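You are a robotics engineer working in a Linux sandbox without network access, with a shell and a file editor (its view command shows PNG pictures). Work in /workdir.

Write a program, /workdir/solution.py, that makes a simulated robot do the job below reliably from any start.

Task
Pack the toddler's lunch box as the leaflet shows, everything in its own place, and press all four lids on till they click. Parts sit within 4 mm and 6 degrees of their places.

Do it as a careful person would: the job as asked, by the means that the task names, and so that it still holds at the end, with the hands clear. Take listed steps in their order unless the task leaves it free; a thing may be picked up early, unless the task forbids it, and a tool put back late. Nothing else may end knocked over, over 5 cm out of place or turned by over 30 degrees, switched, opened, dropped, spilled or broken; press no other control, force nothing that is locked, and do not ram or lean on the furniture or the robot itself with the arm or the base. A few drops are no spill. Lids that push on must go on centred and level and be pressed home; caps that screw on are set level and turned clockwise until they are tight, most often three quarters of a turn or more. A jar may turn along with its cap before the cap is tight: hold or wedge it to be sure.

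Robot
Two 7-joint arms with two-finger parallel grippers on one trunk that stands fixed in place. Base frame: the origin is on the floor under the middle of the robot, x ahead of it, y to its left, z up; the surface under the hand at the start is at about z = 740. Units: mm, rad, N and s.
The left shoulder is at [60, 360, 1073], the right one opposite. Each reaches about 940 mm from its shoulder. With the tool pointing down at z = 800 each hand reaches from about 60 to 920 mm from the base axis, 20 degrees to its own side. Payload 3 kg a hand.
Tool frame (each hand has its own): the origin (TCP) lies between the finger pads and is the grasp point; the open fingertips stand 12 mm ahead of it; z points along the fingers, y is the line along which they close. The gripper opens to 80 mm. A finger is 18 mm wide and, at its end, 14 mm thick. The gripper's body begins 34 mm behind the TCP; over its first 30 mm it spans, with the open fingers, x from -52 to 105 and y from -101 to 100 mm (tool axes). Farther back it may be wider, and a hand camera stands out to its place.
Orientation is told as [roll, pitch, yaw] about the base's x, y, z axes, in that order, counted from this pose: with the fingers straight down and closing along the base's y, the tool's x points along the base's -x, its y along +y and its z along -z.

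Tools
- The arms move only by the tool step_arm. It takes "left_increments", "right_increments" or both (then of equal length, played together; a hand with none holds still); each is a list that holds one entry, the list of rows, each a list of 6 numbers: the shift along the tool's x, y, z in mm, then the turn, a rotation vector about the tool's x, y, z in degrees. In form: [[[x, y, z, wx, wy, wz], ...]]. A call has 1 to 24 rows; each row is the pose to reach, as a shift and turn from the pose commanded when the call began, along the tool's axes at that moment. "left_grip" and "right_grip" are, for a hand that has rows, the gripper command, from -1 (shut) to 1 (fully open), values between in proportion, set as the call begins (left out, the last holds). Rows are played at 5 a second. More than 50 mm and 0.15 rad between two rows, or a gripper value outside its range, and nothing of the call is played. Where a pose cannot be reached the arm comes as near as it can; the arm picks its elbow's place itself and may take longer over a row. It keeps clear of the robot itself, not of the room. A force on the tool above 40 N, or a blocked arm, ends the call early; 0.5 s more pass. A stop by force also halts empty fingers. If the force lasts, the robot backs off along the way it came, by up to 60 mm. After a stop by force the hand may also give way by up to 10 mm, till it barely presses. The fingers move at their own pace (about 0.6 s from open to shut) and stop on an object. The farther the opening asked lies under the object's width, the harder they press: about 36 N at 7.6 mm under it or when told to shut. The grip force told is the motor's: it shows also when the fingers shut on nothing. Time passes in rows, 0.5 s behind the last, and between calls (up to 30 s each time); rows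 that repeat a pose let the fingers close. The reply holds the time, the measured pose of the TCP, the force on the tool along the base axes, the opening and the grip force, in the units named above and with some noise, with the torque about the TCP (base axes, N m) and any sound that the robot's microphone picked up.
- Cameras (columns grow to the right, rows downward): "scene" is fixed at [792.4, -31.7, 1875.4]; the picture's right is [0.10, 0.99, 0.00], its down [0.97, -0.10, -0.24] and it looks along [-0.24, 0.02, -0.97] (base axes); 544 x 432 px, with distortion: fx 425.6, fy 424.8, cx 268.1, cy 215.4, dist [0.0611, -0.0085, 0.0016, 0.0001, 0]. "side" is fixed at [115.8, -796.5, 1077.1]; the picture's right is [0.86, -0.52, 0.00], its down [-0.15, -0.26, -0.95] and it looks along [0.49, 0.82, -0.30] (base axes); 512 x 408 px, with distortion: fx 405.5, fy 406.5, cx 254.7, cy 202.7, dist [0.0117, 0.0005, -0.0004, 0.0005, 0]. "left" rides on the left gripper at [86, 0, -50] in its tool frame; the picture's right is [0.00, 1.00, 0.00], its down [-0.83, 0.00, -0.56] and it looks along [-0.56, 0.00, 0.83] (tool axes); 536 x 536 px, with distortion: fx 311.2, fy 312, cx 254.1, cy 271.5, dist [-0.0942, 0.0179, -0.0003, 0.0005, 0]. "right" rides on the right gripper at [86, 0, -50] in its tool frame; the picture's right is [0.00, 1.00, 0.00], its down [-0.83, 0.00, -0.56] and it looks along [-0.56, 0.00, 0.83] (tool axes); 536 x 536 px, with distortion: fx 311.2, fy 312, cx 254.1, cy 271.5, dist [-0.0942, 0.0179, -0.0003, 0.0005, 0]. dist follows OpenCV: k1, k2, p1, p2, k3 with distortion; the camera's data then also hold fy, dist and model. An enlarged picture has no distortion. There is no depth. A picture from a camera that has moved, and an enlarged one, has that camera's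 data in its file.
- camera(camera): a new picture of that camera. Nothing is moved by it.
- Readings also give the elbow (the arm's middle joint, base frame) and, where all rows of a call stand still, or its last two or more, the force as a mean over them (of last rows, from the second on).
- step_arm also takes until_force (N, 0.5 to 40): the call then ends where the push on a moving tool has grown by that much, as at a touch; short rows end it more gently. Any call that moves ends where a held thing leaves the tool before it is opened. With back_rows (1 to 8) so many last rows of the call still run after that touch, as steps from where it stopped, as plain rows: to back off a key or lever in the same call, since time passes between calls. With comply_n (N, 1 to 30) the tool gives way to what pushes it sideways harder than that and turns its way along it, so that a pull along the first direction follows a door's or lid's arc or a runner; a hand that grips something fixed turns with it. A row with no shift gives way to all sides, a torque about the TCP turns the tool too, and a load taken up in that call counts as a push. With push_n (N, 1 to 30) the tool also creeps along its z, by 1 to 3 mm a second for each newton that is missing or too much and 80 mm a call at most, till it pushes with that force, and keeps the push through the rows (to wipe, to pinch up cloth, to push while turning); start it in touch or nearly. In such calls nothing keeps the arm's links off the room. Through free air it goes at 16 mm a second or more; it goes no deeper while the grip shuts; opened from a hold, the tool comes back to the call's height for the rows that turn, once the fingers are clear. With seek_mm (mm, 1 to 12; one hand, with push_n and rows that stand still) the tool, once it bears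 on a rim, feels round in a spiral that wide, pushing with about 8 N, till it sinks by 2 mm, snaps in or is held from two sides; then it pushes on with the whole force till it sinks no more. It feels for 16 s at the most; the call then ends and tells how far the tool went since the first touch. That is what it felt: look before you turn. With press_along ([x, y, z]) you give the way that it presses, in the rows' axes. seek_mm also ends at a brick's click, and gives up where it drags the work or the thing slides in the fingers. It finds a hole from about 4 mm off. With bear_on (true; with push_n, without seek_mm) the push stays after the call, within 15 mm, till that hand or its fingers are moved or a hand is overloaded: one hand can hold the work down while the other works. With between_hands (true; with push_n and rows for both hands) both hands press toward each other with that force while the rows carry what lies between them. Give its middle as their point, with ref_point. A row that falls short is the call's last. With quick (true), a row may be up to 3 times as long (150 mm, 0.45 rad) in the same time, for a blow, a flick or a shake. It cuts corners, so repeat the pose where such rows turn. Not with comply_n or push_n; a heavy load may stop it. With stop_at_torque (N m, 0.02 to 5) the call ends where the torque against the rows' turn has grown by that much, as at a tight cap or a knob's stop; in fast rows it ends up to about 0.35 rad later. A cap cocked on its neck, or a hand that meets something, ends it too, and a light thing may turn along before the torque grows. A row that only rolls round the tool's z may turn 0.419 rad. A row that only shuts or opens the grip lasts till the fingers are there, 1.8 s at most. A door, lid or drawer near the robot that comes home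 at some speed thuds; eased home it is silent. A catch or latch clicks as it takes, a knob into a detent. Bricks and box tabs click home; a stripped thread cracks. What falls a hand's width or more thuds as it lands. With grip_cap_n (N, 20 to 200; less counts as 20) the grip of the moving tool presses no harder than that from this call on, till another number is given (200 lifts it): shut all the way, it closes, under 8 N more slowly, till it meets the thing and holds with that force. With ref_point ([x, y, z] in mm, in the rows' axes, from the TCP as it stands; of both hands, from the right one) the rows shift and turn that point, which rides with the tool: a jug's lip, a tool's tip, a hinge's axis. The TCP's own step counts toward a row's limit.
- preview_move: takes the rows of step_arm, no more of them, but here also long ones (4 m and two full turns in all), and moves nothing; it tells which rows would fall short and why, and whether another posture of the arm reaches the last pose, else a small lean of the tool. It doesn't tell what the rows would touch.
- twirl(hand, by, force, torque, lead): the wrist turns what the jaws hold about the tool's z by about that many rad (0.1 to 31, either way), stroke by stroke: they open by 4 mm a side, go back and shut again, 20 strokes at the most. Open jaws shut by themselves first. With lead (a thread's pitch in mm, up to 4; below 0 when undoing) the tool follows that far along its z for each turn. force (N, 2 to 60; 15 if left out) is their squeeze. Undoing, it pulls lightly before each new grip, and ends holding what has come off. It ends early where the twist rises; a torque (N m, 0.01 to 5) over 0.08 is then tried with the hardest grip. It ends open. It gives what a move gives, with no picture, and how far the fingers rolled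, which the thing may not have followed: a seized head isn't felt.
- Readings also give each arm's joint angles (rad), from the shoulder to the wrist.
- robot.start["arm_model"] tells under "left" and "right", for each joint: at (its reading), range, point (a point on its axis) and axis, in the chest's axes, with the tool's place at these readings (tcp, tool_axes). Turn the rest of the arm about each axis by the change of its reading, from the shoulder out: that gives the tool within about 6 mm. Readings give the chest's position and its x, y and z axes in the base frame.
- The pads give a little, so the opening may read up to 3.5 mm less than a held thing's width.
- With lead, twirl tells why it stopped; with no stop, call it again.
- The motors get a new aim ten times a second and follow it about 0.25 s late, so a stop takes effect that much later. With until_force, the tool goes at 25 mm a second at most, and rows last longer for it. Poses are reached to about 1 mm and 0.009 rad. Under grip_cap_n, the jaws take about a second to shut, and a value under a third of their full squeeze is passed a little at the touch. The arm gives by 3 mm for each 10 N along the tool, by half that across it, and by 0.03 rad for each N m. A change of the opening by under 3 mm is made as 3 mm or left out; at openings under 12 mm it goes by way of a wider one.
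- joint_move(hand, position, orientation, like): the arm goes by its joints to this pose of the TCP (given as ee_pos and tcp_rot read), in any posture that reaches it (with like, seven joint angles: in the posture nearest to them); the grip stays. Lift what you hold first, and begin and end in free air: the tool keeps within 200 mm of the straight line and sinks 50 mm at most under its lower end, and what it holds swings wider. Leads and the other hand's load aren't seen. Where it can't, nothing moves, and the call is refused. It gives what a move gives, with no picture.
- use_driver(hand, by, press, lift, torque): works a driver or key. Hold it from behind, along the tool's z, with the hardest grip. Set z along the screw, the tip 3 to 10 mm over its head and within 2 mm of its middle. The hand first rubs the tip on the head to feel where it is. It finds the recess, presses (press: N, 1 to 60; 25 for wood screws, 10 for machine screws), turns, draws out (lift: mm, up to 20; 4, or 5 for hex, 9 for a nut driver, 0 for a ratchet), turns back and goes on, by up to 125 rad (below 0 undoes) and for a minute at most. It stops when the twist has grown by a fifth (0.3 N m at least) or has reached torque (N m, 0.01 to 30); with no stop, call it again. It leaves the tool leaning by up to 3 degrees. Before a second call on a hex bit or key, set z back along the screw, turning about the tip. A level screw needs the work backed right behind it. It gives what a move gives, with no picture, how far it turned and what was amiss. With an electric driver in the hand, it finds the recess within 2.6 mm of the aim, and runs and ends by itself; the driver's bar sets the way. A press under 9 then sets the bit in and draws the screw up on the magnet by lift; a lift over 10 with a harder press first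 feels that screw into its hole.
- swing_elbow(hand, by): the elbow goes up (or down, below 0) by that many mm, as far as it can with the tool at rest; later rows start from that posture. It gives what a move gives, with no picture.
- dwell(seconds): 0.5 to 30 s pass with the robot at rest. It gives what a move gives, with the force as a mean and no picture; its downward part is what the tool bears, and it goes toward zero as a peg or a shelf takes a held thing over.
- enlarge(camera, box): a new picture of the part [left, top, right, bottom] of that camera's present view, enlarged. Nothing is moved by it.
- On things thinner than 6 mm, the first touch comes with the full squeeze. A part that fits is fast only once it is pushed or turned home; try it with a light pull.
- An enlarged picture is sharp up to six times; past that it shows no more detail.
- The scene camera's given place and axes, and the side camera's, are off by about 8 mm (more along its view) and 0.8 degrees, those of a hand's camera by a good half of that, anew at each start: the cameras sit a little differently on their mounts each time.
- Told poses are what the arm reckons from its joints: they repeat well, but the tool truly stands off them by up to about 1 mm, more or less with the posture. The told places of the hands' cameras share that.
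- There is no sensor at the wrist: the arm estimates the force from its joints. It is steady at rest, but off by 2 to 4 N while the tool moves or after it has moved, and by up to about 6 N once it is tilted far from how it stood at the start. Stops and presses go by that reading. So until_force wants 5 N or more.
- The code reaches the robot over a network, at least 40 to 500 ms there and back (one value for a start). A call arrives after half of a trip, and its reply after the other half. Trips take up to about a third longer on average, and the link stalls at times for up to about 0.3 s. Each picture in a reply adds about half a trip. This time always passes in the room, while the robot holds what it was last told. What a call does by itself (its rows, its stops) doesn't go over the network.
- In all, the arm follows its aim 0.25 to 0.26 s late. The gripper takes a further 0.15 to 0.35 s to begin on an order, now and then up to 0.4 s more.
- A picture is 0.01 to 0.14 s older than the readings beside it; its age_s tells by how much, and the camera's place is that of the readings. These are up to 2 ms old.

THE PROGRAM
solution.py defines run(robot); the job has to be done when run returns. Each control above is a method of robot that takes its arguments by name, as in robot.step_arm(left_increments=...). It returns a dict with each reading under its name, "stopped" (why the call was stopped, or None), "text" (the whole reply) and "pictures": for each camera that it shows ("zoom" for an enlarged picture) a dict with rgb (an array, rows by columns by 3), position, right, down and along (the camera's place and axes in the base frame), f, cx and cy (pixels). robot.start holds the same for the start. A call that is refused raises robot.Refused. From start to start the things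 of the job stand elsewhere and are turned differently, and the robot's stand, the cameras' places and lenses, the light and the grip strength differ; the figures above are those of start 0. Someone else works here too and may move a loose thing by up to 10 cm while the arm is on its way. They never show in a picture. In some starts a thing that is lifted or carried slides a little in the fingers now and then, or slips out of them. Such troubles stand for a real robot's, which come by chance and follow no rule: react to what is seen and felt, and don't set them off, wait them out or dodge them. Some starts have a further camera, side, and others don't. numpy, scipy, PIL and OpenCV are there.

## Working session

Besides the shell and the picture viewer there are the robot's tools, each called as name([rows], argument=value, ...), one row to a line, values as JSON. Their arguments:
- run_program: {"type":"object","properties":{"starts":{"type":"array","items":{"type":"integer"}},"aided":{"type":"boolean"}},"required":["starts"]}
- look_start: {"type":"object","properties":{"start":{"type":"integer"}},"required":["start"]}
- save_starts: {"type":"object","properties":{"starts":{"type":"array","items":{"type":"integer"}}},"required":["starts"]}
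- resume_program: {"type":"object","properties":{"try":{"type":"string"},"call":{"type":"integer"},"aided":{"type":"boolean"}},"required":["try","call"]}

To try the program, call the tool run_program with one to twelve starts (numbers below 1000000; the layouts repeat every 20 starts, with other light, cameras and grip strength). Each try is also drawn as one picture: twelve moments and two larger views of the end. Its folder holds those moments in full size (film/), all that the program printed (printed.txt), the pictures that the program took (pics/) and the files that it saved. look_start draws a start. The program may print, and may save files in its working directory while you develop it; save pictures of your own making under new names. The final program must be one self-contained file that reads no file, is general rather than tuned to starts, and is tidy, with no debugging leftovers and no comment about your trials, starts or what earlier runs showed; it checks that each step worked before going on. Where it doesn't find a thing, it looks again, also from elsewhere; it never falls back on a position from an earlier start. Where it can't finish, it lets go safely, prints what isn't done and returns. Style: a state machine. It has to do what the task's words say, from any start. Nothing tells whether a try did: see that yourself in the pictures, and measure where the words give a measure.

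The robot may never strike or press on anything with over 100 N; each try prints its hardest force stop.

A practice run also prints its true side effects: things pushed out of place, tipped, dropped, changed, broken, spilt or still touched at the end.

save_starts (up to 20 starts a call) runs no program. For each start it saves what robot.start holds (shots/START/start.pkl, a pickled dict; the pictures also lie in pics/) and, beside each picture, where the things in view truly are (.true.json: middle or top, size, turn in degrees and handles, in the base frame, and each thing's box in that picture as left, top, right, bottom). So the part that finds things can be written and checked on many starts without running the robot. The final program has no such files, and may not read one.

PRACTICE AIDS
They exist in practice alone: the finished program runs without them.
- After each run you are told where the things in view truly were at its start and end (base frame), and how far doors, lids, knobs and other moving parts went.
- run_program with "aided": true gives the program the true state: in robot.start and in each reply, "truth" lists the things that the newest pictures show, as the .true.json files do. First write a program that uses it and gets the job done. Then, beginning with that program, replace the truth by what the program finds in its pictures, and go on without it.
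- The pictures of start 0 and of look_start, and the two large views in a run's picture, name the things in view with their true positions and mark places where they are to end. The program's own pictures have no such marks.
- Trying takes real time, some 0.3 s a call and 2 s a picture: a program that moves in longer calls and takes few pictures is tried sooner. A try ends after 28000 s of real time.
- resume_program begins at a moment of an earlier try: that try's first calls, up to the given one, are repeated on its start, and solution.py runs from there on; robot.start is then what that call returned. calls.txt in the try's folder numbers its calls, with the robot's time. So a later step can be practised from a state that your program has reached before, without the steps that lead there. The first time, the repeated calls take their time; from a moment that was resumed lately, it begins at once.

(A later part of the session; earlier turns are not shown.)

run_program(starts=[200,201,202,203,204,205,206,207])

```text
start 200: the program ran to its end; ended at 916 s after 466 calls; force stops 0; side effects: none; picture: runs/045_start200/film.png
truly, at the start (base frame, mm): lunch box middle [645.0, 50.0, 768.0], turned -90.0 degrees; long divider middle [792.0, 332.0, 764.0], turned -90.0 degrees; short divider middle [720.0, 332.0, 764.0], turned -90.0 degrees; short divider middle [756.0, 332.0, 764.0], turned -90.0 degrees; purple snack pot middle [623.0, -436.0, 759.0], turned -27.0 degrees; green snack pot middle [502.0, -125.0, 759.0], turned -134.0 degrees; orange snack pot middle [596.0, -131.0, 759.0], turned 84.0 degrees; sandwich square middle [634.0, 326.0, 761.0], turned 79.0 degrees; rice cake middle [474.0, 323.0, 748.0], turned 3.0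 degrees; sandwich square middle [820.0, 151.0, 751.0], turned -89.0 degrees; rice cake middle [937.0, 374.0, 748.0], turned -171.0 degrees; mini muffin middle [637.0, 507.0, 765.0], turned 100.0 degrees; ice pack middle [828.0, 42.0, 763.0], turned 57.0 degrees; chunky spoon middle [485.0, 190.0, 748.0], turned -11.0 degrees; chunky fork middle [498.0, 59.0, 748.0], turned 54.0 degrees; snack pot lid middle [518.0, -432.0, 745.0], turned -78.0 degrees
truly, at the end (base frame, mm): lunch box middle [649.0, 52.0, 768.0], turned -90.0 degrees; long divider middle [631.0, 66.0, 762.0], turned -90.0 degrees; short divider middle [631.0, 101.0, 762.0], turned 0.0 degrees; short divider middle [631.0, 31.0, 762.0], turned 0.0 degrees; purple snack pot middle [666.0, 136.0, 763.0], turned 32.0 degrees; green snack pot middle [666.0, 67.0, 763.0], turned -134.0 degrees; orange snack pot middle [666.0, -1.0, 763.0], turned 84.0 degrees; sandwich square middle [598.0, 135.0, 755.0], turned 0.0 degrees; rice cake middle [599.0, -3.0, 752.0], turned -117.0 degrees; sandwich square middle [597.0, 135.0, 777.0], turned 180.0 degrees; rice cake middle [600.0, -3.0, 768.0], turned -171.0 degrees; mini muffin middle [600.0, 66.0, 764.0], turned 172.0 degrees; ice pack middle [631.0, -51.0, 767.0], turned -180.0 degrees; chunky spoon middle [716.0, 110.0, 752.0], turned -90.0 degrees; chunky fork middle [718.0, -7.0, 752.0], turned -90.0 degrees; snack pot lid middle [665.0, 67.0, 782.0], turned -32.0 degrees
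rice cake: it is not under the hand
The lunch box is packed and shut.

start 201: the program ran to its end; ended at 911 s after 441 calls; force stops 0; side effects: none; picture: runs/045_start201/film.png
truly, at the start (base frame, mm): lunch box middle [695.0, -50.0, 768.0], turned -90.0 degrees; long divider middle [867.0, 199.0, 764.0], turned -106.0 degrees; short divider middle [798.0, 219.0, 764.0], turned -106.0 degrees; short divider middle [832.0, 209.0, 764.0], turned -106.0 degrees; purple snack pot middle [539.0, -540.0, 759.0], turned -179.0 degrees; green snack pot middle [835.0, -196.0, 759.0], turned 104.0 degrees; orange snack pot middle [663.0, -268.0, 759.0], turned 121.0 degrees; sandwich square middle [712.0, 427.0, 751.0], turned 60.0 degrees; rice cake middle [565.0, 125.0, 758.0], turned 150.0 degrees; sandwich square middle [589.0, 379.0, 758.0], turned -144.0 degrees; rice cake middle [578.0, 242.0, 758.0], turned -120.0 degrees; mini muffin middle [655.0, 239.0, 770.0], turned -88.0 degrees; ice pack middle [855.0, 24.0, 763.0], turned 176.0 degrees; chunky spoon middle [538.0, 13.0, 748.0], turned 91.0 degrees; chunky fork middle [543.0, -129.0, 748.0], turned 132.0 degrees; snack pot lid middle [546.0, -259.0, 745.0], turned -91.0 degrees
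truly, at the end (base frame, mm): lunch box middle [696.0, -49.0, 768.0], turned -90.0 degrees; long divider middle [679.0, -34.0, 762.0], turned -90.0 degrees; short divider middle [678.0, -69.0, 762.0], turned 0.0 degrees; short divider middle [679.0, 0.0, 762.0], turned 0.0 degrees; purple snack pot middle [713.0, 35.0, 763.0], turned -134.0 degrees; green snack pot middle [712.0, -34.0, 763.0], turned 149.0 degrees; orange snack pot middle [714.0, -104.0, 763.0], turned 121.0 degrees; sandwich square middle [645.0, 34.0, 755.0], turned 0.0 degrees; rice cake middle [645.0, -104.0, 768.0], turned -160.0 degrees; sandwich square middle [645.0, 33.0, 777.0], turned 180.0 degrees; rice cake middle [645.0, -103.0, 752.0], turned -91.0 degrees; mini muffin middle [646.0, -35.0, 764.0], turned -43.0 degrees; ice pack middle [679.0, -152.0, 767.0], turned -180.0 degrees; chunky spoon middle [763.0, 9.0, 752.0], turned -90.0 degrees; chunky fork middle [764.0, -108.0, 752.0], turned -90.0 degrees; snack pot lid middle [712.0, -35.0, 782.0], turned -75.0 degrees
The lunch box is packed and shut.

start 202: the program ran to its end; ended at 810 s after 448 calls; force stops 0; side effects: none; picture: runs/045_start202/film.png
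truly, at the start (base frame, mm): lunch box middle [709.0, -116.0, 768.0], turned -84.0 degrees; long divider middle [796.0, 190.0, 764.0], turned -90.0 degrees; short divider middle [724.0, 190.0, 764.0], turned -90.0 degrees; short divider middle [760.0, 190.0, 764.0], turned -90.0 degrees; purple snack pot middle [581.0, -411.0, 759.0], turned 105.0 degrees; green snack pot middle [558.0, -571.0, 759.0], turned -133.0 degrees; orange snack pot middle [591.0, -299.0, 759.0], turned -82.0 degrees; sandwich square middle [632.0, 89.0, 759.0], turned 160.0 degrees; rice cake middle [437.0, 232.0, 748.0], turned -138.0 degrees; sandwich square middle [657.0, 365.0, 757.0], turned -98.0 degrees; rice cake middle [873.0, 170.0, 748.0], turned -147.0 degrees; mini muffin middle [530.0, 170.0, 770.0], turned -127.0 degrees; ice pack middle [782.0, 63.0, 763.0], turned 179.0 degrees; chunky spoon middle [527.0, -114.0, 748.0], turned 139.0 degrees; chunky fork middle [507.0, -206.0, 748.0], turned 16.0 degrees; snack pot lid middle [496.0, -289.0, 745.0], turned 75.0 degrees
truly, at the end (base frame, mm): lunch box middle [713.0, -114.0, 768.0], turned -84.0 degrees; long divider middle [694.0, -102.0, 762.0], turned -84.0 degrees; short divider middle [698.0, -136.0, 762.0], turned 6.0 degrees; short divider middle [691.0, -67.0, 762.0], turned 6.0 degrees; purple snack pot middle [722.0, -29.0, 763.0], turned 126.0 degrees; green snack pot middle [726.0, -98.0, 763.0], turned -80.0 degrees; orange snack pot middle [736.0, -166.0, 763.0], turned -61.0 degrees; sandwich square middle [653.0, -37.0, 777.0], turned -174.0 degrees; rice cake middle [661.0, -172.0, 752.0], turned -42.0 degrees; sandwich square middle [653.0, -35.0, 755.0], turned -85.0 degrees; rice cake middle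 [668.0, -173.0, 768.0], turned -126.0 degrees; mini muffin middle [661.0, -106.0, 764.0], turned 134.0 degrees; ice pack middle [706.0, -219.0, 767.0], turned -174.0 degrees; chunky spoon middle [773.0, -48.0, 752.0], turned -84.0 degrees; chunky fork middle [786.0, -165.0, 752.0], turned -85.0 degrees; snack pot lid middle [722.0, -29.0, 782.0], turned 86.0 degrees
The lunch box is packed and shut.

start 203: the program ran to its end; ended at 794 s after 435 calls; force stops 0; side effects: none; picture: runs/045_start203/film.png
truly, at the start (base frame, mm): lunch box middle [645.0, -50.0, 768.0], turned -90.0 degrees; long divider middle [845.0, 220.0, 764.0], turned -89.0 degrees; short divider middle [773.0, 218.0, 764.0], turned -89.0 degrees; short divider middle [809.0, 219.0, 764.0], turned -89.0 degrees; purple snack pot middle [508.0, -258.0, 759.0], turned -78.0 degrees; green snack pot middle [560.0, -378.0, 759.0], turned -61.0 degrees; orange snack pot middle [597.0, -272.0, 759.0], turned -96.0 degrees; sandwich square middle [605.0, 449.0, 751.0], turned 128.0 degrees; rice cake middle [490.0, 172.0, 754.0], turned 69.0 degrees; sandwich square middle [488.0, 99.0, 756.0], turned -172.0 degrees; rice cake middle [593.0, 257.0, 758.0], turned 103.0 degrees; mini muffin middle [472.0, 272.0, 762.0], turned 46.0 degrees; ice pack middle [825.0, 58.0, 763.0], turned -2.0 degrees; chunky spoon middle [482.0, -19.0, 748.0], turned -40.0 degrees; chunky fork middle [513.0, -134.0, 748.0], turned -85.0 degrees; snack pot lid middle [818.0, -101.0, 745.0], turned -143.0 degrees
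truly, at the end (base frame, mm): lunch box middle [651.0, -48.0, 768.0], turned -90.0 degrees; long divider middle [633.0, -34.0, 762.0], turned -90.0 degrees; short divider middle [633.0, -68.0, 762.0], turned 0.0 degrees; short divider middle [633.0, 1.0, 762.0], turned 0.0 degrees; purple snack pot middle [666.0, 36.0, 763.0], turned -63.0 degrees; green snack pot middle [666.0, -33.0, 763.0], turned -31.0 degrees; orange snack pot middle [668.0, -101.0, 763.0], turned -82.0 degrees; sandwich square middle [599.0, 35.0, 755.0], turned 90.0 degrees; rice cake middle [600.0, -103.0, 768.0], turned -163.0 degrees; sandwich square middle [598.0, 35.0, 777.0], turned -89.0 degrees; rice cake middle [600.0, -103.0, 752.0], turned 133.0 degrees; mini muffin middle [599.0, -33.0, 764.0], turned -18.0 degrees; ice pack middle [632.0, -152.0, 767.0], turned 0.0 degrees; chunky spoon middle [717.0, 11.0, 752.0], turned -90.0 degrees; chunky fork middle [716.0, -106.0, 752.0], turned -90.0 degrees; snack pot lid middle [666.0, 36.0, 782.0], turned 127.0 degrees
The lunch box is packed and shut.

start 204: the program ran to its end; ended at 827 s after 473 calls; force stops 0; side effects: none; picture: runs/045_start204/film.png
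truly, at the start (base frame, mm): lunch box middle [644.0, 8.0, 768.0], turned -94.0 degrees; long divider middle [791.0, 270.0, 764.0], turned -93.0 degrees; short divider middle [719.0, 274.0, 764.0], turned -93.0 degrees; short divider middle [755.0, 272.0, 764.0], turned -93.0 degrees; purple snack pot middle [604.0, -299.0, 759.0], turned 125.0 degrees; green snack pot middle [614.0, -403.0, 759.0], turned -75.0 degrees; orange snack pot middle [573.0, -189.0, 759.0], turned 66.0 degrees; sandwich square middle [497.0, 367.0, 760.0], turned -69.0 degrees; rice cake middle [596.0, 237.0, 758.0], turned -46.0 degrees; sandwich square middle [481.0, 250.0, 756.0], turned -66.0 degrees; rice cake middle [688.0, 456.0, 748.0], turned -180.0 degrees; mini muffin middle [895.0, 303.0, 760.0], turned 145.0 degrees; ice pack middle [830.0, 33.0, 763.0], turned -66.0 degrees; chunky spoon middle [466.0, 90.0, 748.0], turned -95.0 degrees; chunky fork middle [504.0, -35.0, 748.0], turned -82.0 degrees; snack pot lid middle [480.0, -172.0, 745.0], turned 180.0 degrees
truly, at the end (base frame, mm): lunch box middle [649.0, 8.0, 768.0], turned -95.0 degrees; long divider middle [632.0, 23.0, 762.0], turned -95.0 degrees; short divider middle [630.0, -11.0, 762.0], turned -5.0 degrees; short divider middle [636.0, 58.0, 762.0], turned -5.0 degrees; purple snack pot middle [671.0, 91.0, 763.0], turned 166.0 degrees; green snack pot middle [666.0, 21.0, 763.0], turned -63.0 degrees; orange snack pot middle [661.0, -48.0, 763.0], turned 79.0 degrees; sandwich square middle [604.0, 95.0, 777.0], turned 174.0 degrees; rice cake middle [594.0, -41.0, 752.0], turned -21.0 degrees; sandwich square middle [605.0, 95.0, 755.0], turned 176.0 degrees; rice cake middle [594.0, -42.0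, 768.0], turned -139.0 degrees; mini muffin middle [600.0, 27.0, 764.0], turned 141.0 degrees; ice pack middle [623.0, -93.0, 767.0], turned -4.0 degrees; chunky spoon middle [719.0, 62.0, 752.0], turned -94.0 degrees; chunky fork middle [711.0, -55.0, 752.0], turned -94.0 degrees; snack pot lid middle [666.0, 22.0, 782.0], turned 179.0 degrees
short divider: it did not come up with the hand
green pot: it did not come up with the hand
pot lid: the right hand was stopped on its way: stopped in row 6 (right hand): the held thing left the tool; the commanded pose is now the measured one
The lunch box is packed and shut.

start 205: the program ran to its end; ended at 504 s after 264 calls; force stops 0; side effects: none; picture: runs/045_start205/film.png
truly, at the start (base frame, mm): lunch box middle [645.0, 0.0, 768.0], turned -90.0 degrees; long divider middle [802.0, 223.0, 764.0], turned -87.0 degrees; short divider middle [730.0, 220.0, 764.0], turned -87.0 degrees; short divider middle [766.0, 222.0, 764.0], turned -87.0 degrees; purple snack pot middle [639.0, -207.0, 759.0], turned -45.0 degrees; green snack pot middle [571.0, -376.0, 759.0], turned -4.0 degrees; orange snack pot middle [560.0, -285.0, 759.0], turned -171.0 degrees; sandwich square middle [866.0, 373.0, 751.0], turned -168.0 degrees; rice cake middle [629.0, 423.0, 753.0], turned -22.0 degrees; sandwich square middle [469.0, 189.0, 751.0], turned -28.0 degrees; rice cake middle [475.0, 313.0, 748.0], turned -77.0 degrees; mini muffin middle [598.0, 520.0, 760.0], turned -150.0 degrees; ice pack middle [816.0, -33.0, 763.0], turned -142.0 degrees; chunky spoon middle [484.0, 64.0, 748.0], turned -111.0 degrees; chunky fork middle [491.0, -49.0, 748.0], turned -142.0 degrees; snack pot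 lid middle [553.0, -179.0, 745.0], turned 166.0 degrees
truly, at the end (base frame, mm): lunch box middle [645.0, 1.0, 768.0], turned -90.0 degrees; long divider middle [627.0, 15.0, 762.0], turned -90.0 degrees; short divider middle [628.0, -20.0, 762.0], turned 0.0 degrees; short divider middle [743.0, 222.0, 758.0], turned -66.0 degrees; purple snack pot middle [639.0, -207.0, 759.0], turned -45.0 degrees; green snack pot middle [571.0, -376.0, 759.0], turned -4.0 degrees; orange snack pot middle [560.0, -285.0, 759.0], turned -171.0 degrees; sandwich square middle [866.0, 373.0, 751.0], turned -168.0 degrees; rice cake middle [629.0, 423.0, 753.0], turned -22.0 degrees; sandwich square middle [469.0, 189.0, 751.0], turned -28.0 degrees; rice cake middle [475.0, 313.0, 748.0], turned -77.0 degrees; mini muffin middle [598.0, 520.0, 760.0], turned -150.0 degrees; ice pack middle [816.0, -33.0, 763.0], turned -142.0 degrees; chunky spoon middle [484.0, 64.0, 748.0], turned -111.0 degrees; chunky fork middle [491.0, -49.0, 748.0], turned -142.0 degrees; snack pot lid middle [553.0, -179.0, 745.0], turned 166.0 degrees
short divider: the left hand was stopped on its way: stopped in row 6 (left hand): the held thing left the tool; the commanded pose is now the measured one
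short divider: there is none that a hand can take
short divider: there is none that a hand can take
short divider: there is none that a hand can take
short divider: there is none that a hand can take
short divider: there is none that a hand can take
short divider: there is none that a hand can take
short divider: there is none that a hand can take
short divider: there is none that a hand can take
short divider: there is none that a hand can take
short divider: there is none that a hand can take
Not done: short divider, orange pot, green pot, purple pot, pot lid, pot lid, pot lid, muffin, rice cake, sandwich, rice cake, sandwich, fork, spoon, ice pack, box lid

start 206: the program ran to its end; ended at 974 s after 489 calls; force stops 0; side effects: none; picture: runs/045_start206/film.png
truly, at the start (base frame, mm): lunch box middle [684.0, 46.0, 768.0], turned -90.0 degrees; long divider middle [839.0, 342.0, 764.0], turned -88.0 degrees; short divider middle [767.0, 340.0, 764.0], turned -88.0 degrees; short divider middle [803.0, 341.0, 764.0], turned -88.0 degrees; purple snack pot middle [641.0, -229.0, 759.0], turned -92.0 degrees; green snack pot middle [645.0, -339.0, 759.0], turned 130.0 degrees; orange snack pot middle [717.0, -123.0, 759.0], turned -83.0 degrees; sandwich square middle [641.0, 541.0, 751.0], turned 122.0 degrees; rice cake middle [564.0, 285.0, 758.0], turned 170.0 degrees; sandwich square middle [789.0, 211.0, 751.0], turned 97.0 degrees; rice cake middle [853.0, 78.0, 748.0], turned 104.0 degrees; mini muffin middle [670.0, 187.0, 763.0], turned 171.0 degrees; ice pack middle [847.0, -35.0, 763.0], turned -140.0 degrees; chunky spoon middle [529.0, 155.0, 748.0], turned -38.0 degrees; chunky fork middle [552.0, -28.0, 748.0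], turned -106.0 degrees; snack pot lid middle [642.0, -127.0, 745.0], turned -86.0 degrees
truly, at the end (base frame, mm): lunch box middle [689.0, 47.0, 768.0], turned -90.0 degrees; long divider middle [671.0, 62.0, 762.0], turned -90.0 degrees; short divider middle [671.0, 27.0, 762.0], turned 0.0 degrees; short divider middle [672.0, 96.0, 762.0], turned -1.0 degrees; purple snack pot middle [704.0, 130.0, 763.0], turned -78.0 degrees; green snack pot middle [704.0, 62.0, 763.0], turned 159.0 degrees; orange snack pot middle [704.0, -8.0, 763.0], turned -68.0 degrees; sandwich square middle [638.0, 131.0, 755.0], turned 90.0 degrees; rice cake middle [637.0, -8.0, 752.0], turned -160.0 degrees; sandwich square middle [638.0, 132.0, 777.0], turned 90.0 degrees; rice cake middle [636.0, -7.0, 768.0], turned -62.0 degrees; mini muffin middle [638.0, 63.0, 764.0], turned 168.0 degrees; ice pack middle [668.0, -56.0, 767.0], turned 180.0 degrees; chunky spoon middle [755.0, 105.0, 752.0], turned -90.0 degrees; chunky fork middle [755.0, -12.0, 752.0], turned -91.0 degrees; snack pot lid middle [704.0, 129.0, 782.0], turned -62.0 degrees
pot lid: it did not come up with the hand
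The lunch box is packed and shut.

start 207: the program ran to its end; ended at 559 s after 266 calls; force stops 0; side effects: none; picture: runs/045_start207/film.png
truly, at the start (base frame, mm): lunch box middle [702.0, 32.0, 768.0], turned -87.0 degrees; long divider middle [844.0, 327.0, 764.0], turned -88.0 degrees; short divider middle [772.0, 325.0, 764.0], turned -88.0 degrees; short divider middle [808.0, 326.0, 764.0], turned -88.0 degrees; purple snack pot middle [549.0, -348.0, 759.0], turned -64.0 degrees; green snack pot middle [641.0, -328.0, 759.0], turned -177.0 degrees; orange snack pot middle [650.0, -139.0, 759.0], turned 4.0 degrees; sandwich square middle [518.0, 327.0, 751.0], turned -157.0 degrees; rice cake middle [611.0, 262.0, 758.0], turned -9.0 degrees; sandwich square middle [564.0, 513.0, 751.0], turned -101.0 degrees; rice cake middle [792.0, 491.0, 748.0], turned -72.0 degrees; mini muffin middle [933.0, 300.0, 760.0], turned -94.0 degrees; ice pack middle [853.0, 29.0, 763.0], turned -114.0 degrees; chunky spoon middle [545.0, 108.0, 748.0], turned 119.0 degrees; chunky fork middle [519.0, -43.0, 748.0], turned 109.0 degrees; snack pot lid middle [537.0, -146.0, 745.0], turned 97.0 degrees
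truly, at the end (base frame, mm): lunch box middle [703.0, 32.0, 768.0], turned -87.0 degrees; long divider middle [685.0, 45.0, 762.0], turned -87.0 degrees; short divider middle [686.0, 11.0, 762.0], turned 2.0 degrees; short divider middle [780.0, 253.0, 754.0], turned -66.0 degrees; purple snack pot middle [549.0, -348.0, 759.0], turned -64.0 degrees; green snack pot middle [641.0, -328.0, 759.0], turned -177.0 degrees; orange snack pot middle [650.0, -139.0, 759.0], turned 4.0 degrees; sandwich square middle [518.0, 327.0, 751.0], turned -157.0 degrees; rice cake middle [611.0, 262.0, 758.0], turned -9.0 degrees; sandwich square middle [564.0, 513.0, 751.0], turned -101.0 degrees; rice cake middle [792.0, 491.0, 748.0], turned -72.0 degrees; mini muffin middle [933.0, 300.0, 760.0], turned -94.0 degrees; ice pack middle [853.0, 29.0, 763.0], turned -114.0 degrees; chunky spoon middle [545.0, 108.0, 748.0], turned 119.0 degrees; chunky fork middle [519.0, -43.0, 748.0], turned 109.0 degrees; snack pot lid middle [537.0, -146.0, 745.0], turned 97.0 degrees
short divider: the left hand was stopped on its way: stopped in row 6 (left hand): the held thing left the tool; the commanded pose is now the measured one
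short divider: there is none that a hand can take
short divider: there is none that a hand can take
short divider: there is none that a hand can take
short divider: there is none that a hand can take
short divider: there is none that a hand can take
short divider: there is none that a hand can take
short divider: there is none that a hand can take
short divider: there is none that a hand can take
short divider: there is none that a hand can take
short divider: there is none that a hand can take
Not done: short divider, orange pot, green pot, purple pot, pot lid, pot lid, pot lid, muffin, rice cake, sandwich, rice cake, sandwich, fork, spoon, ice pack, box lid
```

```bash
cd /workdir; head -c 1500 runs/045_start205/calls.txt; echo; grep -n "left the tool" runs/045_start20[57]/calls.txt | cut -c1-300; ls runs/045_start205/pics | wc -l; cat dbg.py
```

```text
1 3.4 s step_arm
2 6.1 s step_arm
3 6.2 s camera
4 10.5 s step_arm
5 10.6 s camera
6 13.7 s step_arm
7 13.8 s camera
8 17.1 s step_arm
9 17.3 s camera
10 20.4 s step_arm
11 20.5 s camera
12 24.0 s step_arm
13 24.1 s camera
14 28.2 s step_arm
15 28.3 s camera
16 32.5 s step_arm
17 32.6 s camera
18 39.0 s step_arm
19 41.2 s step_arm
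20 41.3 s camera
21 44.4 s step_arm
22 44.5 s camera
23 47.9 s step_arm
24 48.0 s camera
25 51.1 s step_arm
26 51.2 s camera
27 54.7 s step_arm
28 54.8 s camera
29 58.9 s step_arm
30 59.0 s camera
31 63.4 s step_arm
32 63.5 s camera
33 89.5 s step_arm
34 94.4 s step_arm
35 94.5 s camera
36 96.7 s step_arm
37 96.8 s camera
38 97.9 s step_arm
39 100.0 s step_arm
40 101.6 s step_arm
41 104.0 s step_arm
42 107.3 s step_arm
43 107.5 s camera
44 108.6 s step_arm
45 109.6 s step_arm
46 113.8 s step_arm
47 115.7 s step_arm
48 117.7 s step_arm
49 119.3 s step_arm
50 121.3 s step_arm
51 122.8 s step_arm
52 125.2 s step_arm
53 126.7 s step_arm
54 129.9 s step_arm
55 130.0 s camera
56 134.8 s step_arm
57 134.9 s camera
58 136.6 s step_arm
59 136.7 s camera
60 137.9 s step_arm
61 139.9 s step_arm
62 141.5 s step_arm
63 143.7 s step_arm
64 148.1 s step_arm
65 148.2 s camera
66 149.3 s step_arm
67 150.3 s step_arm
68 154.3 s step_arm
69 156.3 s step_arm
70 157.9 s step_arm
71 159.5 s step_arm
72 161.8 s step_arm
73 163.2 s step_arm
74 165.3 s step_arm
75 166.8 s step_arm
76 170.0 s step_arm
77 170.1 s camera
78 175.3 s step_arm
79 175.4 s camera
80 177.2 s step_ar
208


# ---- development hooks (not part of the final program)
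import time as _t, pickle as _pk, traceback as _tb
np.set_printoptions(precision=1, suppress=True, linewidth=200)
_S = dict(n=0, views=[], fits=[], truth=[], depth=0, P=None)
_NM = {'long divider':'long divider','short divider':'short divider','purple pot':'purple snack pot','green pot':'green snack pot','orange pot':'orange snack pot',
 'sandwich':'sandwich square','rice cake':'rice cake','muffin':'mini muffin','ice pack':'ice pack','spoon':'chunky spoon','fork':'chunky fork','pot lid':'snack pot lid','lunch box':'lunch box'}
import builtins as _b
_F = open('dbg.txt', 'w', buffering=1)
def print(*a): _b.print(*a, file=_F)
class _R:
    def __init__(s, r): s._r = r; s.start = r.start; s.Refused = r.Refused
    def __getattr__(s, k):
        f = getattr(s._r, k)
        def g(**a):
            _S['n'] += 1
            try: r = f(**a)
            except Exception as e: print('   !!', k, e); raise
            if 'truth' in r and k in ('camera', 'enlarge'): _S['truth'] = r['truth']
            if k == 'enlarge': _S.setdefault('zooms', {})[_S['n']] = r['pictures']['zoom']
            if k == 'joint_move': print('     #%d unwind' % _S['n'])
            if k == 'step_arm':
                h = 'left' if 'left_increments' in a else 'right'
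                ex = [l[:150] for l in r['text'].split('\n') if not l.startswith(('left_', 'right_', 'chest', 'clock', 'stop', 'truth')) and 'joints allow' not in l and l.strip()]
                if r['stopped'] or ex or 'push_n' in a:
                    print('     #%d %s %s F%s w%.1f/%.1f %s %s' % (_S['n'], h[0], np.array(r[h+'_ee_pos']), np.array(r[h+'_ft_force']), r[h+'_grip_width'], r[h+'_grip_force'], (r['stopped'] or '')[11:75], ex or ''))
            return r
        return g
def _err(kind, frame):
    c = [t for t in _S['truth'] if t['name'] == _NM.get(kind.name)]
    if not c: return ''
    m = apply(frame, kind.middle); t = min(c, key=lambda t: np.linalg.norm(m - t['centre']))
    y = wrap(yaw_of(frame) - t['yaw']*DEG, np.pi/(2 if kind in (SANDWICH, BOX) else 1))/DEG if kind.symmetry else 0
    if kind is POT_LID and np.linalg.norm(m - t['centre']) > 30: return ''
    return 'err%s y%.1f t%.0f/%d' % (m - t['centre'], y, tilt_of(frame)/DEG, t['tilt'])
_look = Bench.look; View.n = -1
def _lk(s, arm):
    v = _look(s, arm); v.n = _S['n']
    _S['views'].append(dict(n=v.n, arm=arm.name, tool=v.tool, opening=arm.opening, mount=arm.mount, balance=arm.balance, truth=_S['truth'], state=_S.get('state'), kind=_S['P'].kind.name if _S['P'].todo else None,
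        in_hand=_S['P'].in_hand, things=[(t.kind.name, t.frame.copy(), t in s.packed) for t in s.things]))
    return v
Bench.look = _lk
import sys as _sys
def _wrapfit(name):
    f0 = globals()[name]
    def f(kind, frame, views, *a, **k):
        who = _sys._getframe(1).f_code.co_name
        r = f0(kind, frame, views, *a, **k)
        if who == '<genexpr>' or who == '<listcomp>': who = _sys._getframe(2).f_code.co_name
        if who not in ('settle', 'search', 'review', 'tumbled') or who == 'review' and r.score < .25 and r.seen > 50:
            _S['fits'].append((who, kind.name, frame, r.frame, r.score, [v.n for v in views]))
            print('    %s %s v%s s%.2f n%d d%s a%.1f %s' % (who, kind.name, views[-1].n, r.score, r.seen, r.middle - apply(frame, kind.middle), angle_between(r.frame, frame)/DEG, _err(kind, r.frame)))
        return r
    globals()[name] = f
_wrapfit('fit'); _wrapfit('settle')
_sn = snugness
def snugness(t, v, s):
    r = _sn(t, v, s); print('  SIDE %s roll %.0f %.2f+%.2f=%.2f %s' % (t.kind.name, t.roll/DEG, t.score, r, t.score + r, _err(t.kind, t.frame)[-8:])); return r
def _wrapstate(name):
    f0 = getattr(Packer, name)
    def f(s):
        _S['state'] = name
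        if name in ('find', 'recover'): print('%s %s #%d t%.0f cpu%.0f' % (name.upper(), s.kind.name if s.todo else '', _S['n'], s.bench.readings.get('clock', 0), _t.process_time()), 'j3 %.1f %.1f' % tuple(a.wound for a in s.bench.arms))
        if name in ('find',): _dump(s)
        try: r = f0(s)
        except (Fault, s.robot.Refused): raise
        except Exception: print(_tb.format_exc()); raise SystemExit
        p = s.plan
        if name == 'survey': print(' mounts', [a.mount*[1,1,1,57,57,57] for a in s.bench.arms], 'missing', {k.name: n for k, n in s.bench.missing().items() if n})
        if name == 'draw_clear': print('  DRAWN CLEAR')
        if name == 'make_room' and r.__name__ == 'choose': print('  DRAWN BOX', s.box_drawn)
        if name in ('choose', 'make_room') and r.__name__ == 'approach': print('  plan %s c%.0f at%s pick t%.0f c%.0f o%.0f l%.1f g(%.0f,p%.0f) place z%.0f fall%.0f %s' % (p.arm.name, p.cost, p.thing.middle, tilt_of(p.pick.tool@DOWN)/DEG, p.pick.cost, p.pick.opening, p.pick.fall, p.grasp[0,3], tilt_of(p.grasp@DOWN)/DEG, p.place.tool[2,3], p.place.fall, '' if p.spot is None else 'VIA %s' % p.spot[:3,3]))
        if name == 'seek_dropped': print('  SEEK', [(t.middle, 's%.2f'%t.score, t.perched, _err(t.kind, t.frame)) for t in s.bench.things if t.kind is s.kind], r.__name__)
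        if name == 'nudge': print('  NUDGE', r.__name__)
        if name == 'grasp': print('    grasp #%d w%.1f/%.1f' % (_S['n'], p.arm.opening, p.arm.read('grip_force')))
        if name == 'lower': print('    lower #%d d%s w%.1f/%.1f' % (_S['n'], p.arm.pose[:3,3]-p.place.tool[:3,3], p.arm.opening, p.arm.read('grip_force')))
        if name == 'check':
            l = inverse(s.bench.box.frame) @ p.thing.frame; st = s.todo[0]
            o = '    CHECK off%s' % (l[:3,3]-st.place[:3,3])
            B = [t for t in _S['truth'] if t['name'] == 'lunch box']; c = [t for t in _S['truth'] if t['name'] == _NM.get(p.thing.kind.name)]
            if B and c:
                y = yaw_of(s.bench.box.frame); g = level(*B[0]['centre'][:2], TABLE, y + wrap(B[0]['yaw']*DEG - y, np.pi/2)) @ st.place
                o += ' TRUE-' + _err(p.thing.kind, g)
            print(o)
        return r
    f.__name__ = name
    setattr(Packer, name, f)
for _n in [n for n, v in vars(Packer).items() if callable(v) and n[0] != '_' and n != 'run' and v.__code__.co_argcount == 1 and n not in ('placed', 'touch_top', 'holding')]: _wrapstate(_n)
def _dump(s):
    b = s.bench
    _S.setdefault('snaps', {})[_S['n']] = dict(todo=len(s.todo), box=b.box.frame.copy(), loose=[(t.kind.name, t.frame.copy()) for t in b.loose], packed=[(t.kind.name, t.frame.copy()) for t in b.packed], arms=[(a.mount, a.balance) for a in b.arms])
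def run(robot):
    P = _S['P'] = Packer(_R(robot))
    try:
        if 'RESUME' in globals():
            N = {k.name: k for k in KINDS}; d, n = RESUME; z = _pk.loads(bytes.fromhex(d)); b = P.bench; _S['n'] = n
            P.todo = P.todo[-z['todo']:]; b.box = Thing(BOX, z['box']); b.loose = [Thing(N[k], f) for k, f in z['loose']]; b.packed = [Thing(N[k], f) for k, f in z['packed']]
            for a, (m, bl) in zip(b.arms, z['arms']): a.mount, a.balance = m, bl
            P.find_box = P.find; b.ground = cv2.convexHull(np.vstack([t.footprint for t in b.things]))
            if 'HOOK' in globals(): exec(HOOK, dict(globals(), P=P, b=b))
        P.run()
    except BaseException: print(_tb.format_exc()[-300:])
    print('END #%d t%.0f cpu%.0f' % (_S['n'], P.bench.readings.get('clock', 0), _t.process_time()))
    _pk.dump(dict(left=len(P.todo), views=_S['views'], fits=_S['fits'], snaps=_S.get('snaps'), zooms=_S.get('zooms')), open('log.pkl', 'wb'))
```

View /workdir/runs/045_start205/film.png

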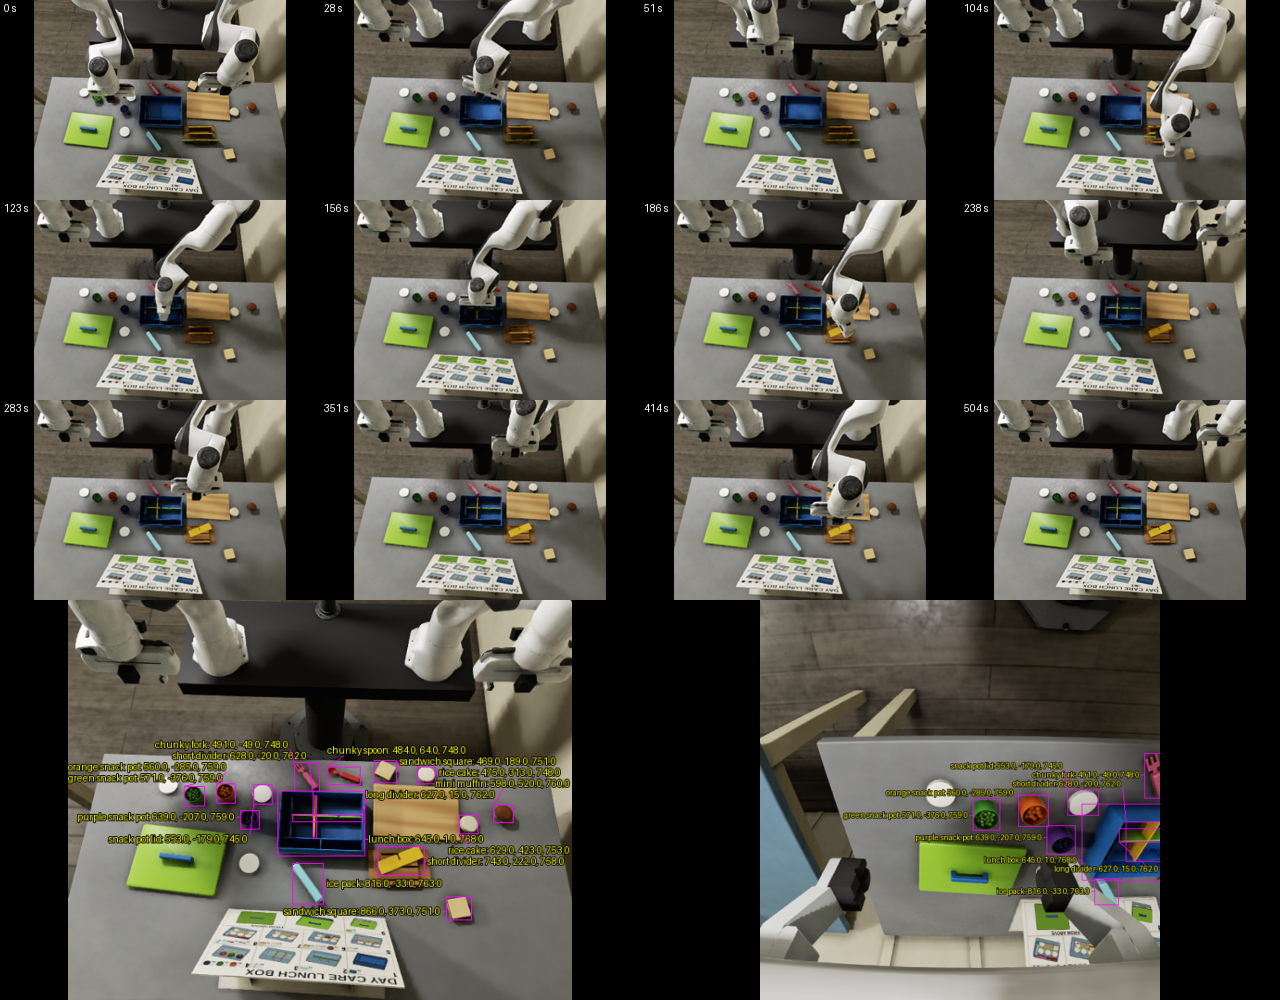

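```bash
cd /workdir; sed -n 76,110p runs/045_start205/calls.txt | tr '\n' ';'; echo; ls runs/045_start205/pics | tr '\n' ' ' | cut -c1-1500; echo; sed -n 76,110p runs/045_start207/calls.txt | tr '\n' ';'; cat sh.py; cat src/f_bench.py
```

```text
76 170.0 s step_arm;77 170.1 s camera;78 175.3 s step_arm;79 175.4 s camera;80 177.2 s step_arm;81 177.3 s camera;82 178.4 s step_arm;83 180.4 s step_arm;84 182.0 s step_arm;85 184.3 s step_arm;86 185.9 s step_arm;87 187.1 s dwell;88 188.2 s dwell;89 189.3 s dwell;90 190.4 s dwell;91 195.1 s step_arm;92 195.2 s camera;93 199.3 s step_arm;94 199.4 s camera;95 203.5 s step_arm;96 203.6 s camera;97 211.0 s step_arm;98 211.8 s step_arm;99 211.9 s camera;100 215.0 s step_arm;101 215.1 s camera;102 218.4 s step_arm;103 218.6 s camera;104 221.7 s step_arm;105 221.8 s camera;106 225.3 s step_arm;107 227.8 s step_arm;108 227.9 s camera;109 231.0 s step_arm;110 231.1 s camera;
000_left.json 000_left.png 000_right.json 000_right.png 000_scene.json 000_scene.png 000_side.json 000_side.png 004_left.json 004_left.png 006_left.json 006_left.png 009_left.json 009_left.png 011_left.json 011_left.png 014_left.json 014_left.png 016_left.json 016_left.png 019_left.json 019_left.png 021_left.json 021_left.png 025_right.json 025_right.png 028_right.json 028_right.png 030_right.json 030_right.png 033_right.json 033_right.png 035_right.json 035_right.png 038_right.json 038_right.png 040_right.json 040_right.png 044_left.json 044_left.png 047_left.json 047_left.png 054_left.json 054_left.png 070_left.json 070_left.png 072_left.json 072_left.png 074_left.json 074_left.png 082_left.json 082_left.png 096_left.json 096_left.png 099_left.json 099_left.png 101_left.json 101_left.png 113_left.json 113_left.png 116_left.json 116_left.png 118_left.json 118_left.png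 122_left.json 122_left.png 124_left.json 124_left.png 126_left.json 126_left.png 128_left.json 128_left.png 132_right.json 132_right.png 134_right.json 134_right.png 136_right.json 136_right.png 139_right.json 139_right.png 142_left.json 142_left.png 144_left.json 144_left.png 147_left.json 147_left.png 149_left.json 149_left.png 152_right.json 152_right.png 154_right.json 154_right.png 157_right.json 157_right.png 159_right.json 159_right.png 162_left.json 162_left.png 164_left.json 164_left.png 167_left.json 167_left.png 169_left.json 169_left.png 172_right.json 172_right.png 174_right.json 174_right.png 177_

76 184.4 s step_arm;77 184.6 s camera;78 189.1 s step_arm;79 189.3 s camera;80 194.0 s step_arm;81 194.3 s camera;82 196.2 s step_arm;83 196.7 s camera;84 198.0 s step_arm;85 200.1 s step_arm;86 201.8 s step_arm;87 204.2 s step_arm;88 206.1 s step_arm;89 207.3 s dwell;90 208.6 s dwell;91 209.8 s dwell;92 211.0 s dwell;93 216.2 s step_arm;94 216.5 s camera;95 220.7 s step_arm;96 220.9 s camera;97 225.2 s step_arm;98 225.4 s camera;99 233.0 s step_arm;100 233.2 s camera;101 236.6 s step_arm;102 236.8 s camera;103 240.3 s step_arm;104 240.6 s camera;105 243.7 s step_arm;106 244.0 s camera;107 247.7 s step_arm;108 250.6 s step_arm;109 250.9 s camera;110 254.2 s step_arm;"""sh.py RUN_startN PATTERN [nth..]: show the FIND blocks whose text matches"""
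import sys,glob,re
d=glob.glob('/workdir/runs/'+sys.argv[1]+'*')[0]; B=re.split(r'\n(?=FIND)',open(d+'/dbg.txt').read())
M=[b for b in B if re.search(sys.argv[2],b)]
if sys.argv[3:]: M=[M[int(i)] for i in sys.argv[3:]]
for b in M: print('\n'.join(l[:int(175)].replace('    ',' ') for l in b.split('\n')))


# ----------------------------------------------------------------------------- the bench

def around(point, radius):
    return np.clip(point[:2] + np.array([[-radius], [radius]]), *WORK_AREA)


def on_table(frame):
    return level(*frame[:2, 3], TABLE, yaw_of(frame))


class Bench:
    """What is known of the things on the table, and the means to look at them and to move over them."""

    def __init__(self, robot):
        self.robot, self.readings = robot, dict(robot.start)
        self.arms = [Arm(robot, name, self.readings) for name in ("left", "right")]
        self.box, self.loose, self.packed = None, [], []
        self.ground = None      # the outline round where the things stood at first: that much is surely table

    @property
    def things(self):
        return ([self.box] if self.box else []) + self.loose + self.packed

    def missing(self):
        """How many things of each kind are not accounted for."""
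        return {kind: kind.count - sum(thing.kind is kind for thing in self.things) for kind in KINDS}

    def screens(self, thing):
        return [other for other in self.things if other is not thing and other.kind not in (BOARD, LEAFLET)
                and gap(other.frame, thing.frame) < 150 + other.kind.size[0] / 2]

    def go(self, arm, goal, opening=None, load=None):
        """Takes a hand and the points of its load to the goal, or above it, well over all that may stand about."""
        widest = max(arm.opening, opening or 0)
        stop = arm.move(*route(arm, goal, widest, load, Terrain(self.things, RIM)), opening=opening)
        if stop:
            raise Fault(f"the {arm.name} hand was stopped on its way: {stop}")

    def rise(self, arm, load=None):
        """Lifts a hand straight up till it and its load are over all that may stand about."""
        height = clear_height(arm.pose, arm.opening, load, Terrain(self.things, RIM))
        if height > arm.pose[2, 3]:
            arm.move(raised_to(arm.pose, height), step=12)

    def park(self, arm):
        """Takes a hand home; by its joints if the arm is wound too far for a straight way."""
        try:
            if np.linalg.norm(arm.pose[:3, 3] - arm.home[:3, 3]) > 20:
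                self.go(arm, arm.home, 80)
        except Fault:
            if arm.wound < 0.9:
                raise
        if arm.wound > 0.45:
            arm.unwind()

    def travel(self, arm, goal, opening):
        """As go for an empty hand, once the other arm is out of the way."""
        self.park(self.arms[arm is self.arms[0]])
        if arm.wound > 0.9:
            self.park(arm)
        self.go(arm, goal, opening)

    def look(self, arm):
        reply = self.robot.camera(camera=arm.name)
        self.readings.update(reply)
        return View(reply["pictures"][arm.name], arm.pose, arm.opening, arm.mount, arm.balance)

    def tour(self, arm, stations):
        """Views from each of these tool poses."""
        views = []
        for station in stations:
            self.travel(arm, arm.within_reach(station), 80)
            views.append(self.look(arm))
        return views

    def look_down(self, arm, thing, swivel=0.0):
        """A view of a thing from close above, with the hand swivelled by so much from how it stands."""
        yaw = yaw_of(arm.pose @ DOWN) - np.copysign(swivel, arm.twist(arm.pose))
        return self.tour(arm, [tool((*thing.middle[:2], 950), yaw) @ pose((-35, 0, 0))])[0]

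    def drag(self, way, firmness):
        """Draws a thing along with the fingertips on its top; returns False if its top stands too high."""
        arm, bite = way.arm, UP * (way.bite + 0.5 * min(firmness, 3))
        self.travel(arm, shifted(way.start, UP * 12), way.opening)
        too_high = (arm.move(shifted(way.start, UP * 12), step=8, until_force=8)
                    or arm.move(shifted(way.start, UP * 3), step=4, until_force=5))
        if not too_high:
            arm.move(shifted(way.start, -bite), shifted(way.end, -bite), step=1 + gap(way.start, way.end) / 30)
        self.rise(arm)
        return not too_high

    def stations(self, arm, shift=0.0):
        """Tool poses from which an arm's camera covers its half of the table."""
        x = self.box.middle[0] + shift
        return [tool((max(x + dx, 310), y * arm.side, 1080), 0) for dx, y in ((-190, 420), (60, 420), (60, 140), (-190, 140))]

    def sweep(self, shift):
        """Looks over the whole table again for what is missing."""
        views = [view for arm in self.arms for view in self.tour(arm, self.stations(arm, shift))]
        self.loose += discover(self.missing(), views, self.things)

    def circle(self, arm, point):
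        """Views of a point from three sides."""
        yaw = arm.bearing(point) - arm.side * 45 * DEG
        return self.tour(arm, [tool((*point[:2], 960), yaw + arm.side * extra * DEG) for extra in (80, 0, -80)])

    def calibrate(self, arm, views, close_views):
        """Finds the colour cast and the true pose of an arm's camera, and with them the box."""
        arm.balance = table_colour(views)
        for view in views:
            view.rebalance(arm.balance)
        for start in [self.box] + search(BOX, close_views, area=around(self.box.middle, 280)):
            mount, found = calibrate(views, on_table(start.frame))
            if found.score > 0.75:
                arm.mount, self.box.frame = mount, facing(found.frame, close_views)
                return
        raise Fault("the box is not to be made out")

    def move_box(self, frame):
        change, self.box.frame = frame @ inverse(self.box.frame), frame
        for thing in self.packed:
            thing.frame = change @ thing.frame

    def follow_box(self, view, screens=()):
        """Fits the box near where it was; returns whether the view bears it out."""
        prior = close_to(self.box.frame, np.zeros(3), (1, 1, 0.3, 0.001, 0.001, 0.01))
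        found = fit(BOX, self.box.frame, [view], prior, (3, 2, 1.5), screens)
        if found.score < 0.6:
            farther = fit(BOX, self.box.frame, [view], prior, (8, 6, 4, 2.5, 1.5), screens)
            found = farther if farther.score > found.score + 0.08 else found
        if found.score > 0.4:
            self.move_box(on_table(found.frame))
        return found.score > 0.4

    def keep_track(self, view):
        if not self.follow_box(view):
            self.seek_box(view)

    def seek_box(self, view):
        """Finds the box after it has been moved."""
        found = search(BOX, [view], area=around(self.box.middle, 280))
        if not found or found[0].trust < CREDIBLE:
            raise Fault("the box is not to be seen")
        yaw = yaw_of(self.box.frame)
        self.move_box(level(*found[0].frame[:2, 3], TABLE, yaw + wrap(yaw_of(found[0].frame) - yaw, np.pi)))

    def measure(self, thing, views):
        """Fits a thing that sits level in the box; returns how well the views bear it out."""
        prior, screens = close_to(thing.frame, thing.kind.middle, (5, 5, 0.5, 0.005, 0.005, 0.1)), self.screens(thing)
        if thing.kind in (SANDWICH, RICE_CAKE, *CUTLERY):
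            views = [view.brightened() for view in views]
            found = fit(crown(thing.kind), thing.frame, views, prior, (8, 5, 4, 3.5), screens)
        else:
            found = fit(thing.kind, thing.frame, views, prior, (8, 5, 3, 2, 1.5), screens)
        if found.score > CREDIBLE:
            thing.frame = raised_to(found.frame, thing.frame[2, 3])
        return found.score

    def relocate(self, thing, views):
        """Finds a loose thing where it was or, failing that, nearby; returns whether it did."""
        others = [other for other in self.things if other is not thing]
        supports = [other for other in others if other.kind in SUPPORTS]
        reaches = (6, 4, 2.5, 1.5)
        if thing.perched:
            found = fit(thing.kind, thing.frame, views, resting(thing.kind, thing.frame), reaches, self.screens(thing))
        else:
            found = settle(thing.kind, thing.straightened, views, supports, self.screens(thing), reaches)
        if angle_between(thing.frame, thing.straightened) > 3 * DEG:
            prior = resting(thing.kind, thing.frame, 2.0, 0.1)
            leaning = fit(thing.kind, thing.frame, views, prior, reaches, self.screens(thing))
            found = leaning if leaning.score > found.score + 0.03 else found
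        if found.score < 0.55 and not thing.overturned:
            nearby = discover({thing.kind: 1}, views, others, around(thing.middle, 120 + thing.kind.size[0] / 2))
            found = max([found] + nearby, key=lambda candidate: candidate.trust)
        if found.score > 0.4:
            thing.frame = found.frame
        return found.score > 0.4

    def seek_dropped(self, arm, kind, point):
        """The thing of this kind that has landed near a point, or None."""
        views, area = self.circle(arm, point), around(point, 110 + kind.size[0] / 2)
        if covers(self.box.footprint, point, 40):
            self.follow_box(views[1])
        found = tumbled(kind, views, self.things, area)
        for plain in discover({kind: 1}, views, self.things, area):
            if plain.score > found.score - 0.06:
                return plain
        return found if found.score > CREDIBLE else None

    def peer(self, arm, thing, heading):
        """An enlarged view of a thing, slanting down on it from the side that lies this way."""
        stations = [tool((*thing.middle[:2], 850), heading + np.pi + extra * DEG) @ pose((45, 0, 0)) for extra in (0, 25, -25)]
        self.travel(arm, arm.within_reach(next(filter(arm.reaches, stations), stations[0])), 80)
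        view = self.look(arm)
        pixels = view.project(apply(thing.frame, thing.kind.points))[0]
        box = np.clip([pixels.min(0) - 20, pixels.max(0) + 20], 0, view.limit)
        reply = self.robot.enlarge(camera=arm.name, box=[int(edge) for edge in box.ravel()])
        return View(reply["pictures"]["zoom"], arm.pose, arm.opening, arm.mount, arm.balance)

    def side_up(self, arm, thing):
        """Finds which way up a piece of cutlery lies; from above, its back looks much like its face."""
        along, screens = np.arctan2(thing.frame[1, 0], thing.frame[0, 0]), self.screens(thing)
        views = [self.peer(arm, thing, along + side) for side in (QUARTER, -QUARTER)]
        starts = [rolled(thing.frame, thing.kind, k * QUARTER) for k in range(4)]
        fits = [fit(thing.kind, start, views, resting(thing.kind, start, 3, 0.05), (6, 4, 2.5, 1.5, 1, 0.7), screens)
                for start in starts]
        best = max(fits, key=lambda found: found.score + snugness(found, views, screens) - 0.03 * found.overturned)
        if best.score > CREDIBLE:
            thing.frame = best.frame

    def review(self, thing, view):
        """Notices neighbours of a thing that are no longer where they were."""
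        for other in self.screens(thing):
            if other in self.loose and other.kind not in SUPPORTS:
                found = fit(other.kind, other.frame, [view], resting(other.kind, other.frame), (4, 2), self.screens(other))
                if found.seen > 50 and found.score < 0.25:
                    self.relocate(other, [view])

    def load_in_hand(self, arm, kind, frame, view):
        """Fits a thing that was taken in this frame; it may since have slid down or swung between the pads."""
        shape = gripped(kind, arm.opening)
        pads, axes = apply(inverse(frame), view.tool[:3, 3]), turn((0, 0, yaw_of(view.tool @ DOWN)))
        roll = 0.03 if HOLDS[kind].soft or kind is ICE_PACK else 0.003
        best = fit(shape, frame, [view], close_to(frame, pads, (1, 1, 0.4, roll, 0.005, 0.003), axes), (4, 2.5, 1.5))
        to_beat = best.score + 0.12
        for slide, swing in ((3, 0), (8, 0), (4, 14), (4, -14), (4, 30), (4, -30)):
            if to_beat < (1 if slide < 4 else 0.7):
                start = moved(frame, np.r_[-slide * UP, swing * DEG * axes[:, 1]], pads)
                prior = close_to(start, pads, (1, 1, 3, max(roll, 0.01), 0.08, 0.01), axes)
                found = fit(shape, start, [view], prior, (10, 7, 4, 2.5, 1.5))
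                if found.score > to_beat:
                    best, to_beat = found, found.score + 0.05
        return best
```

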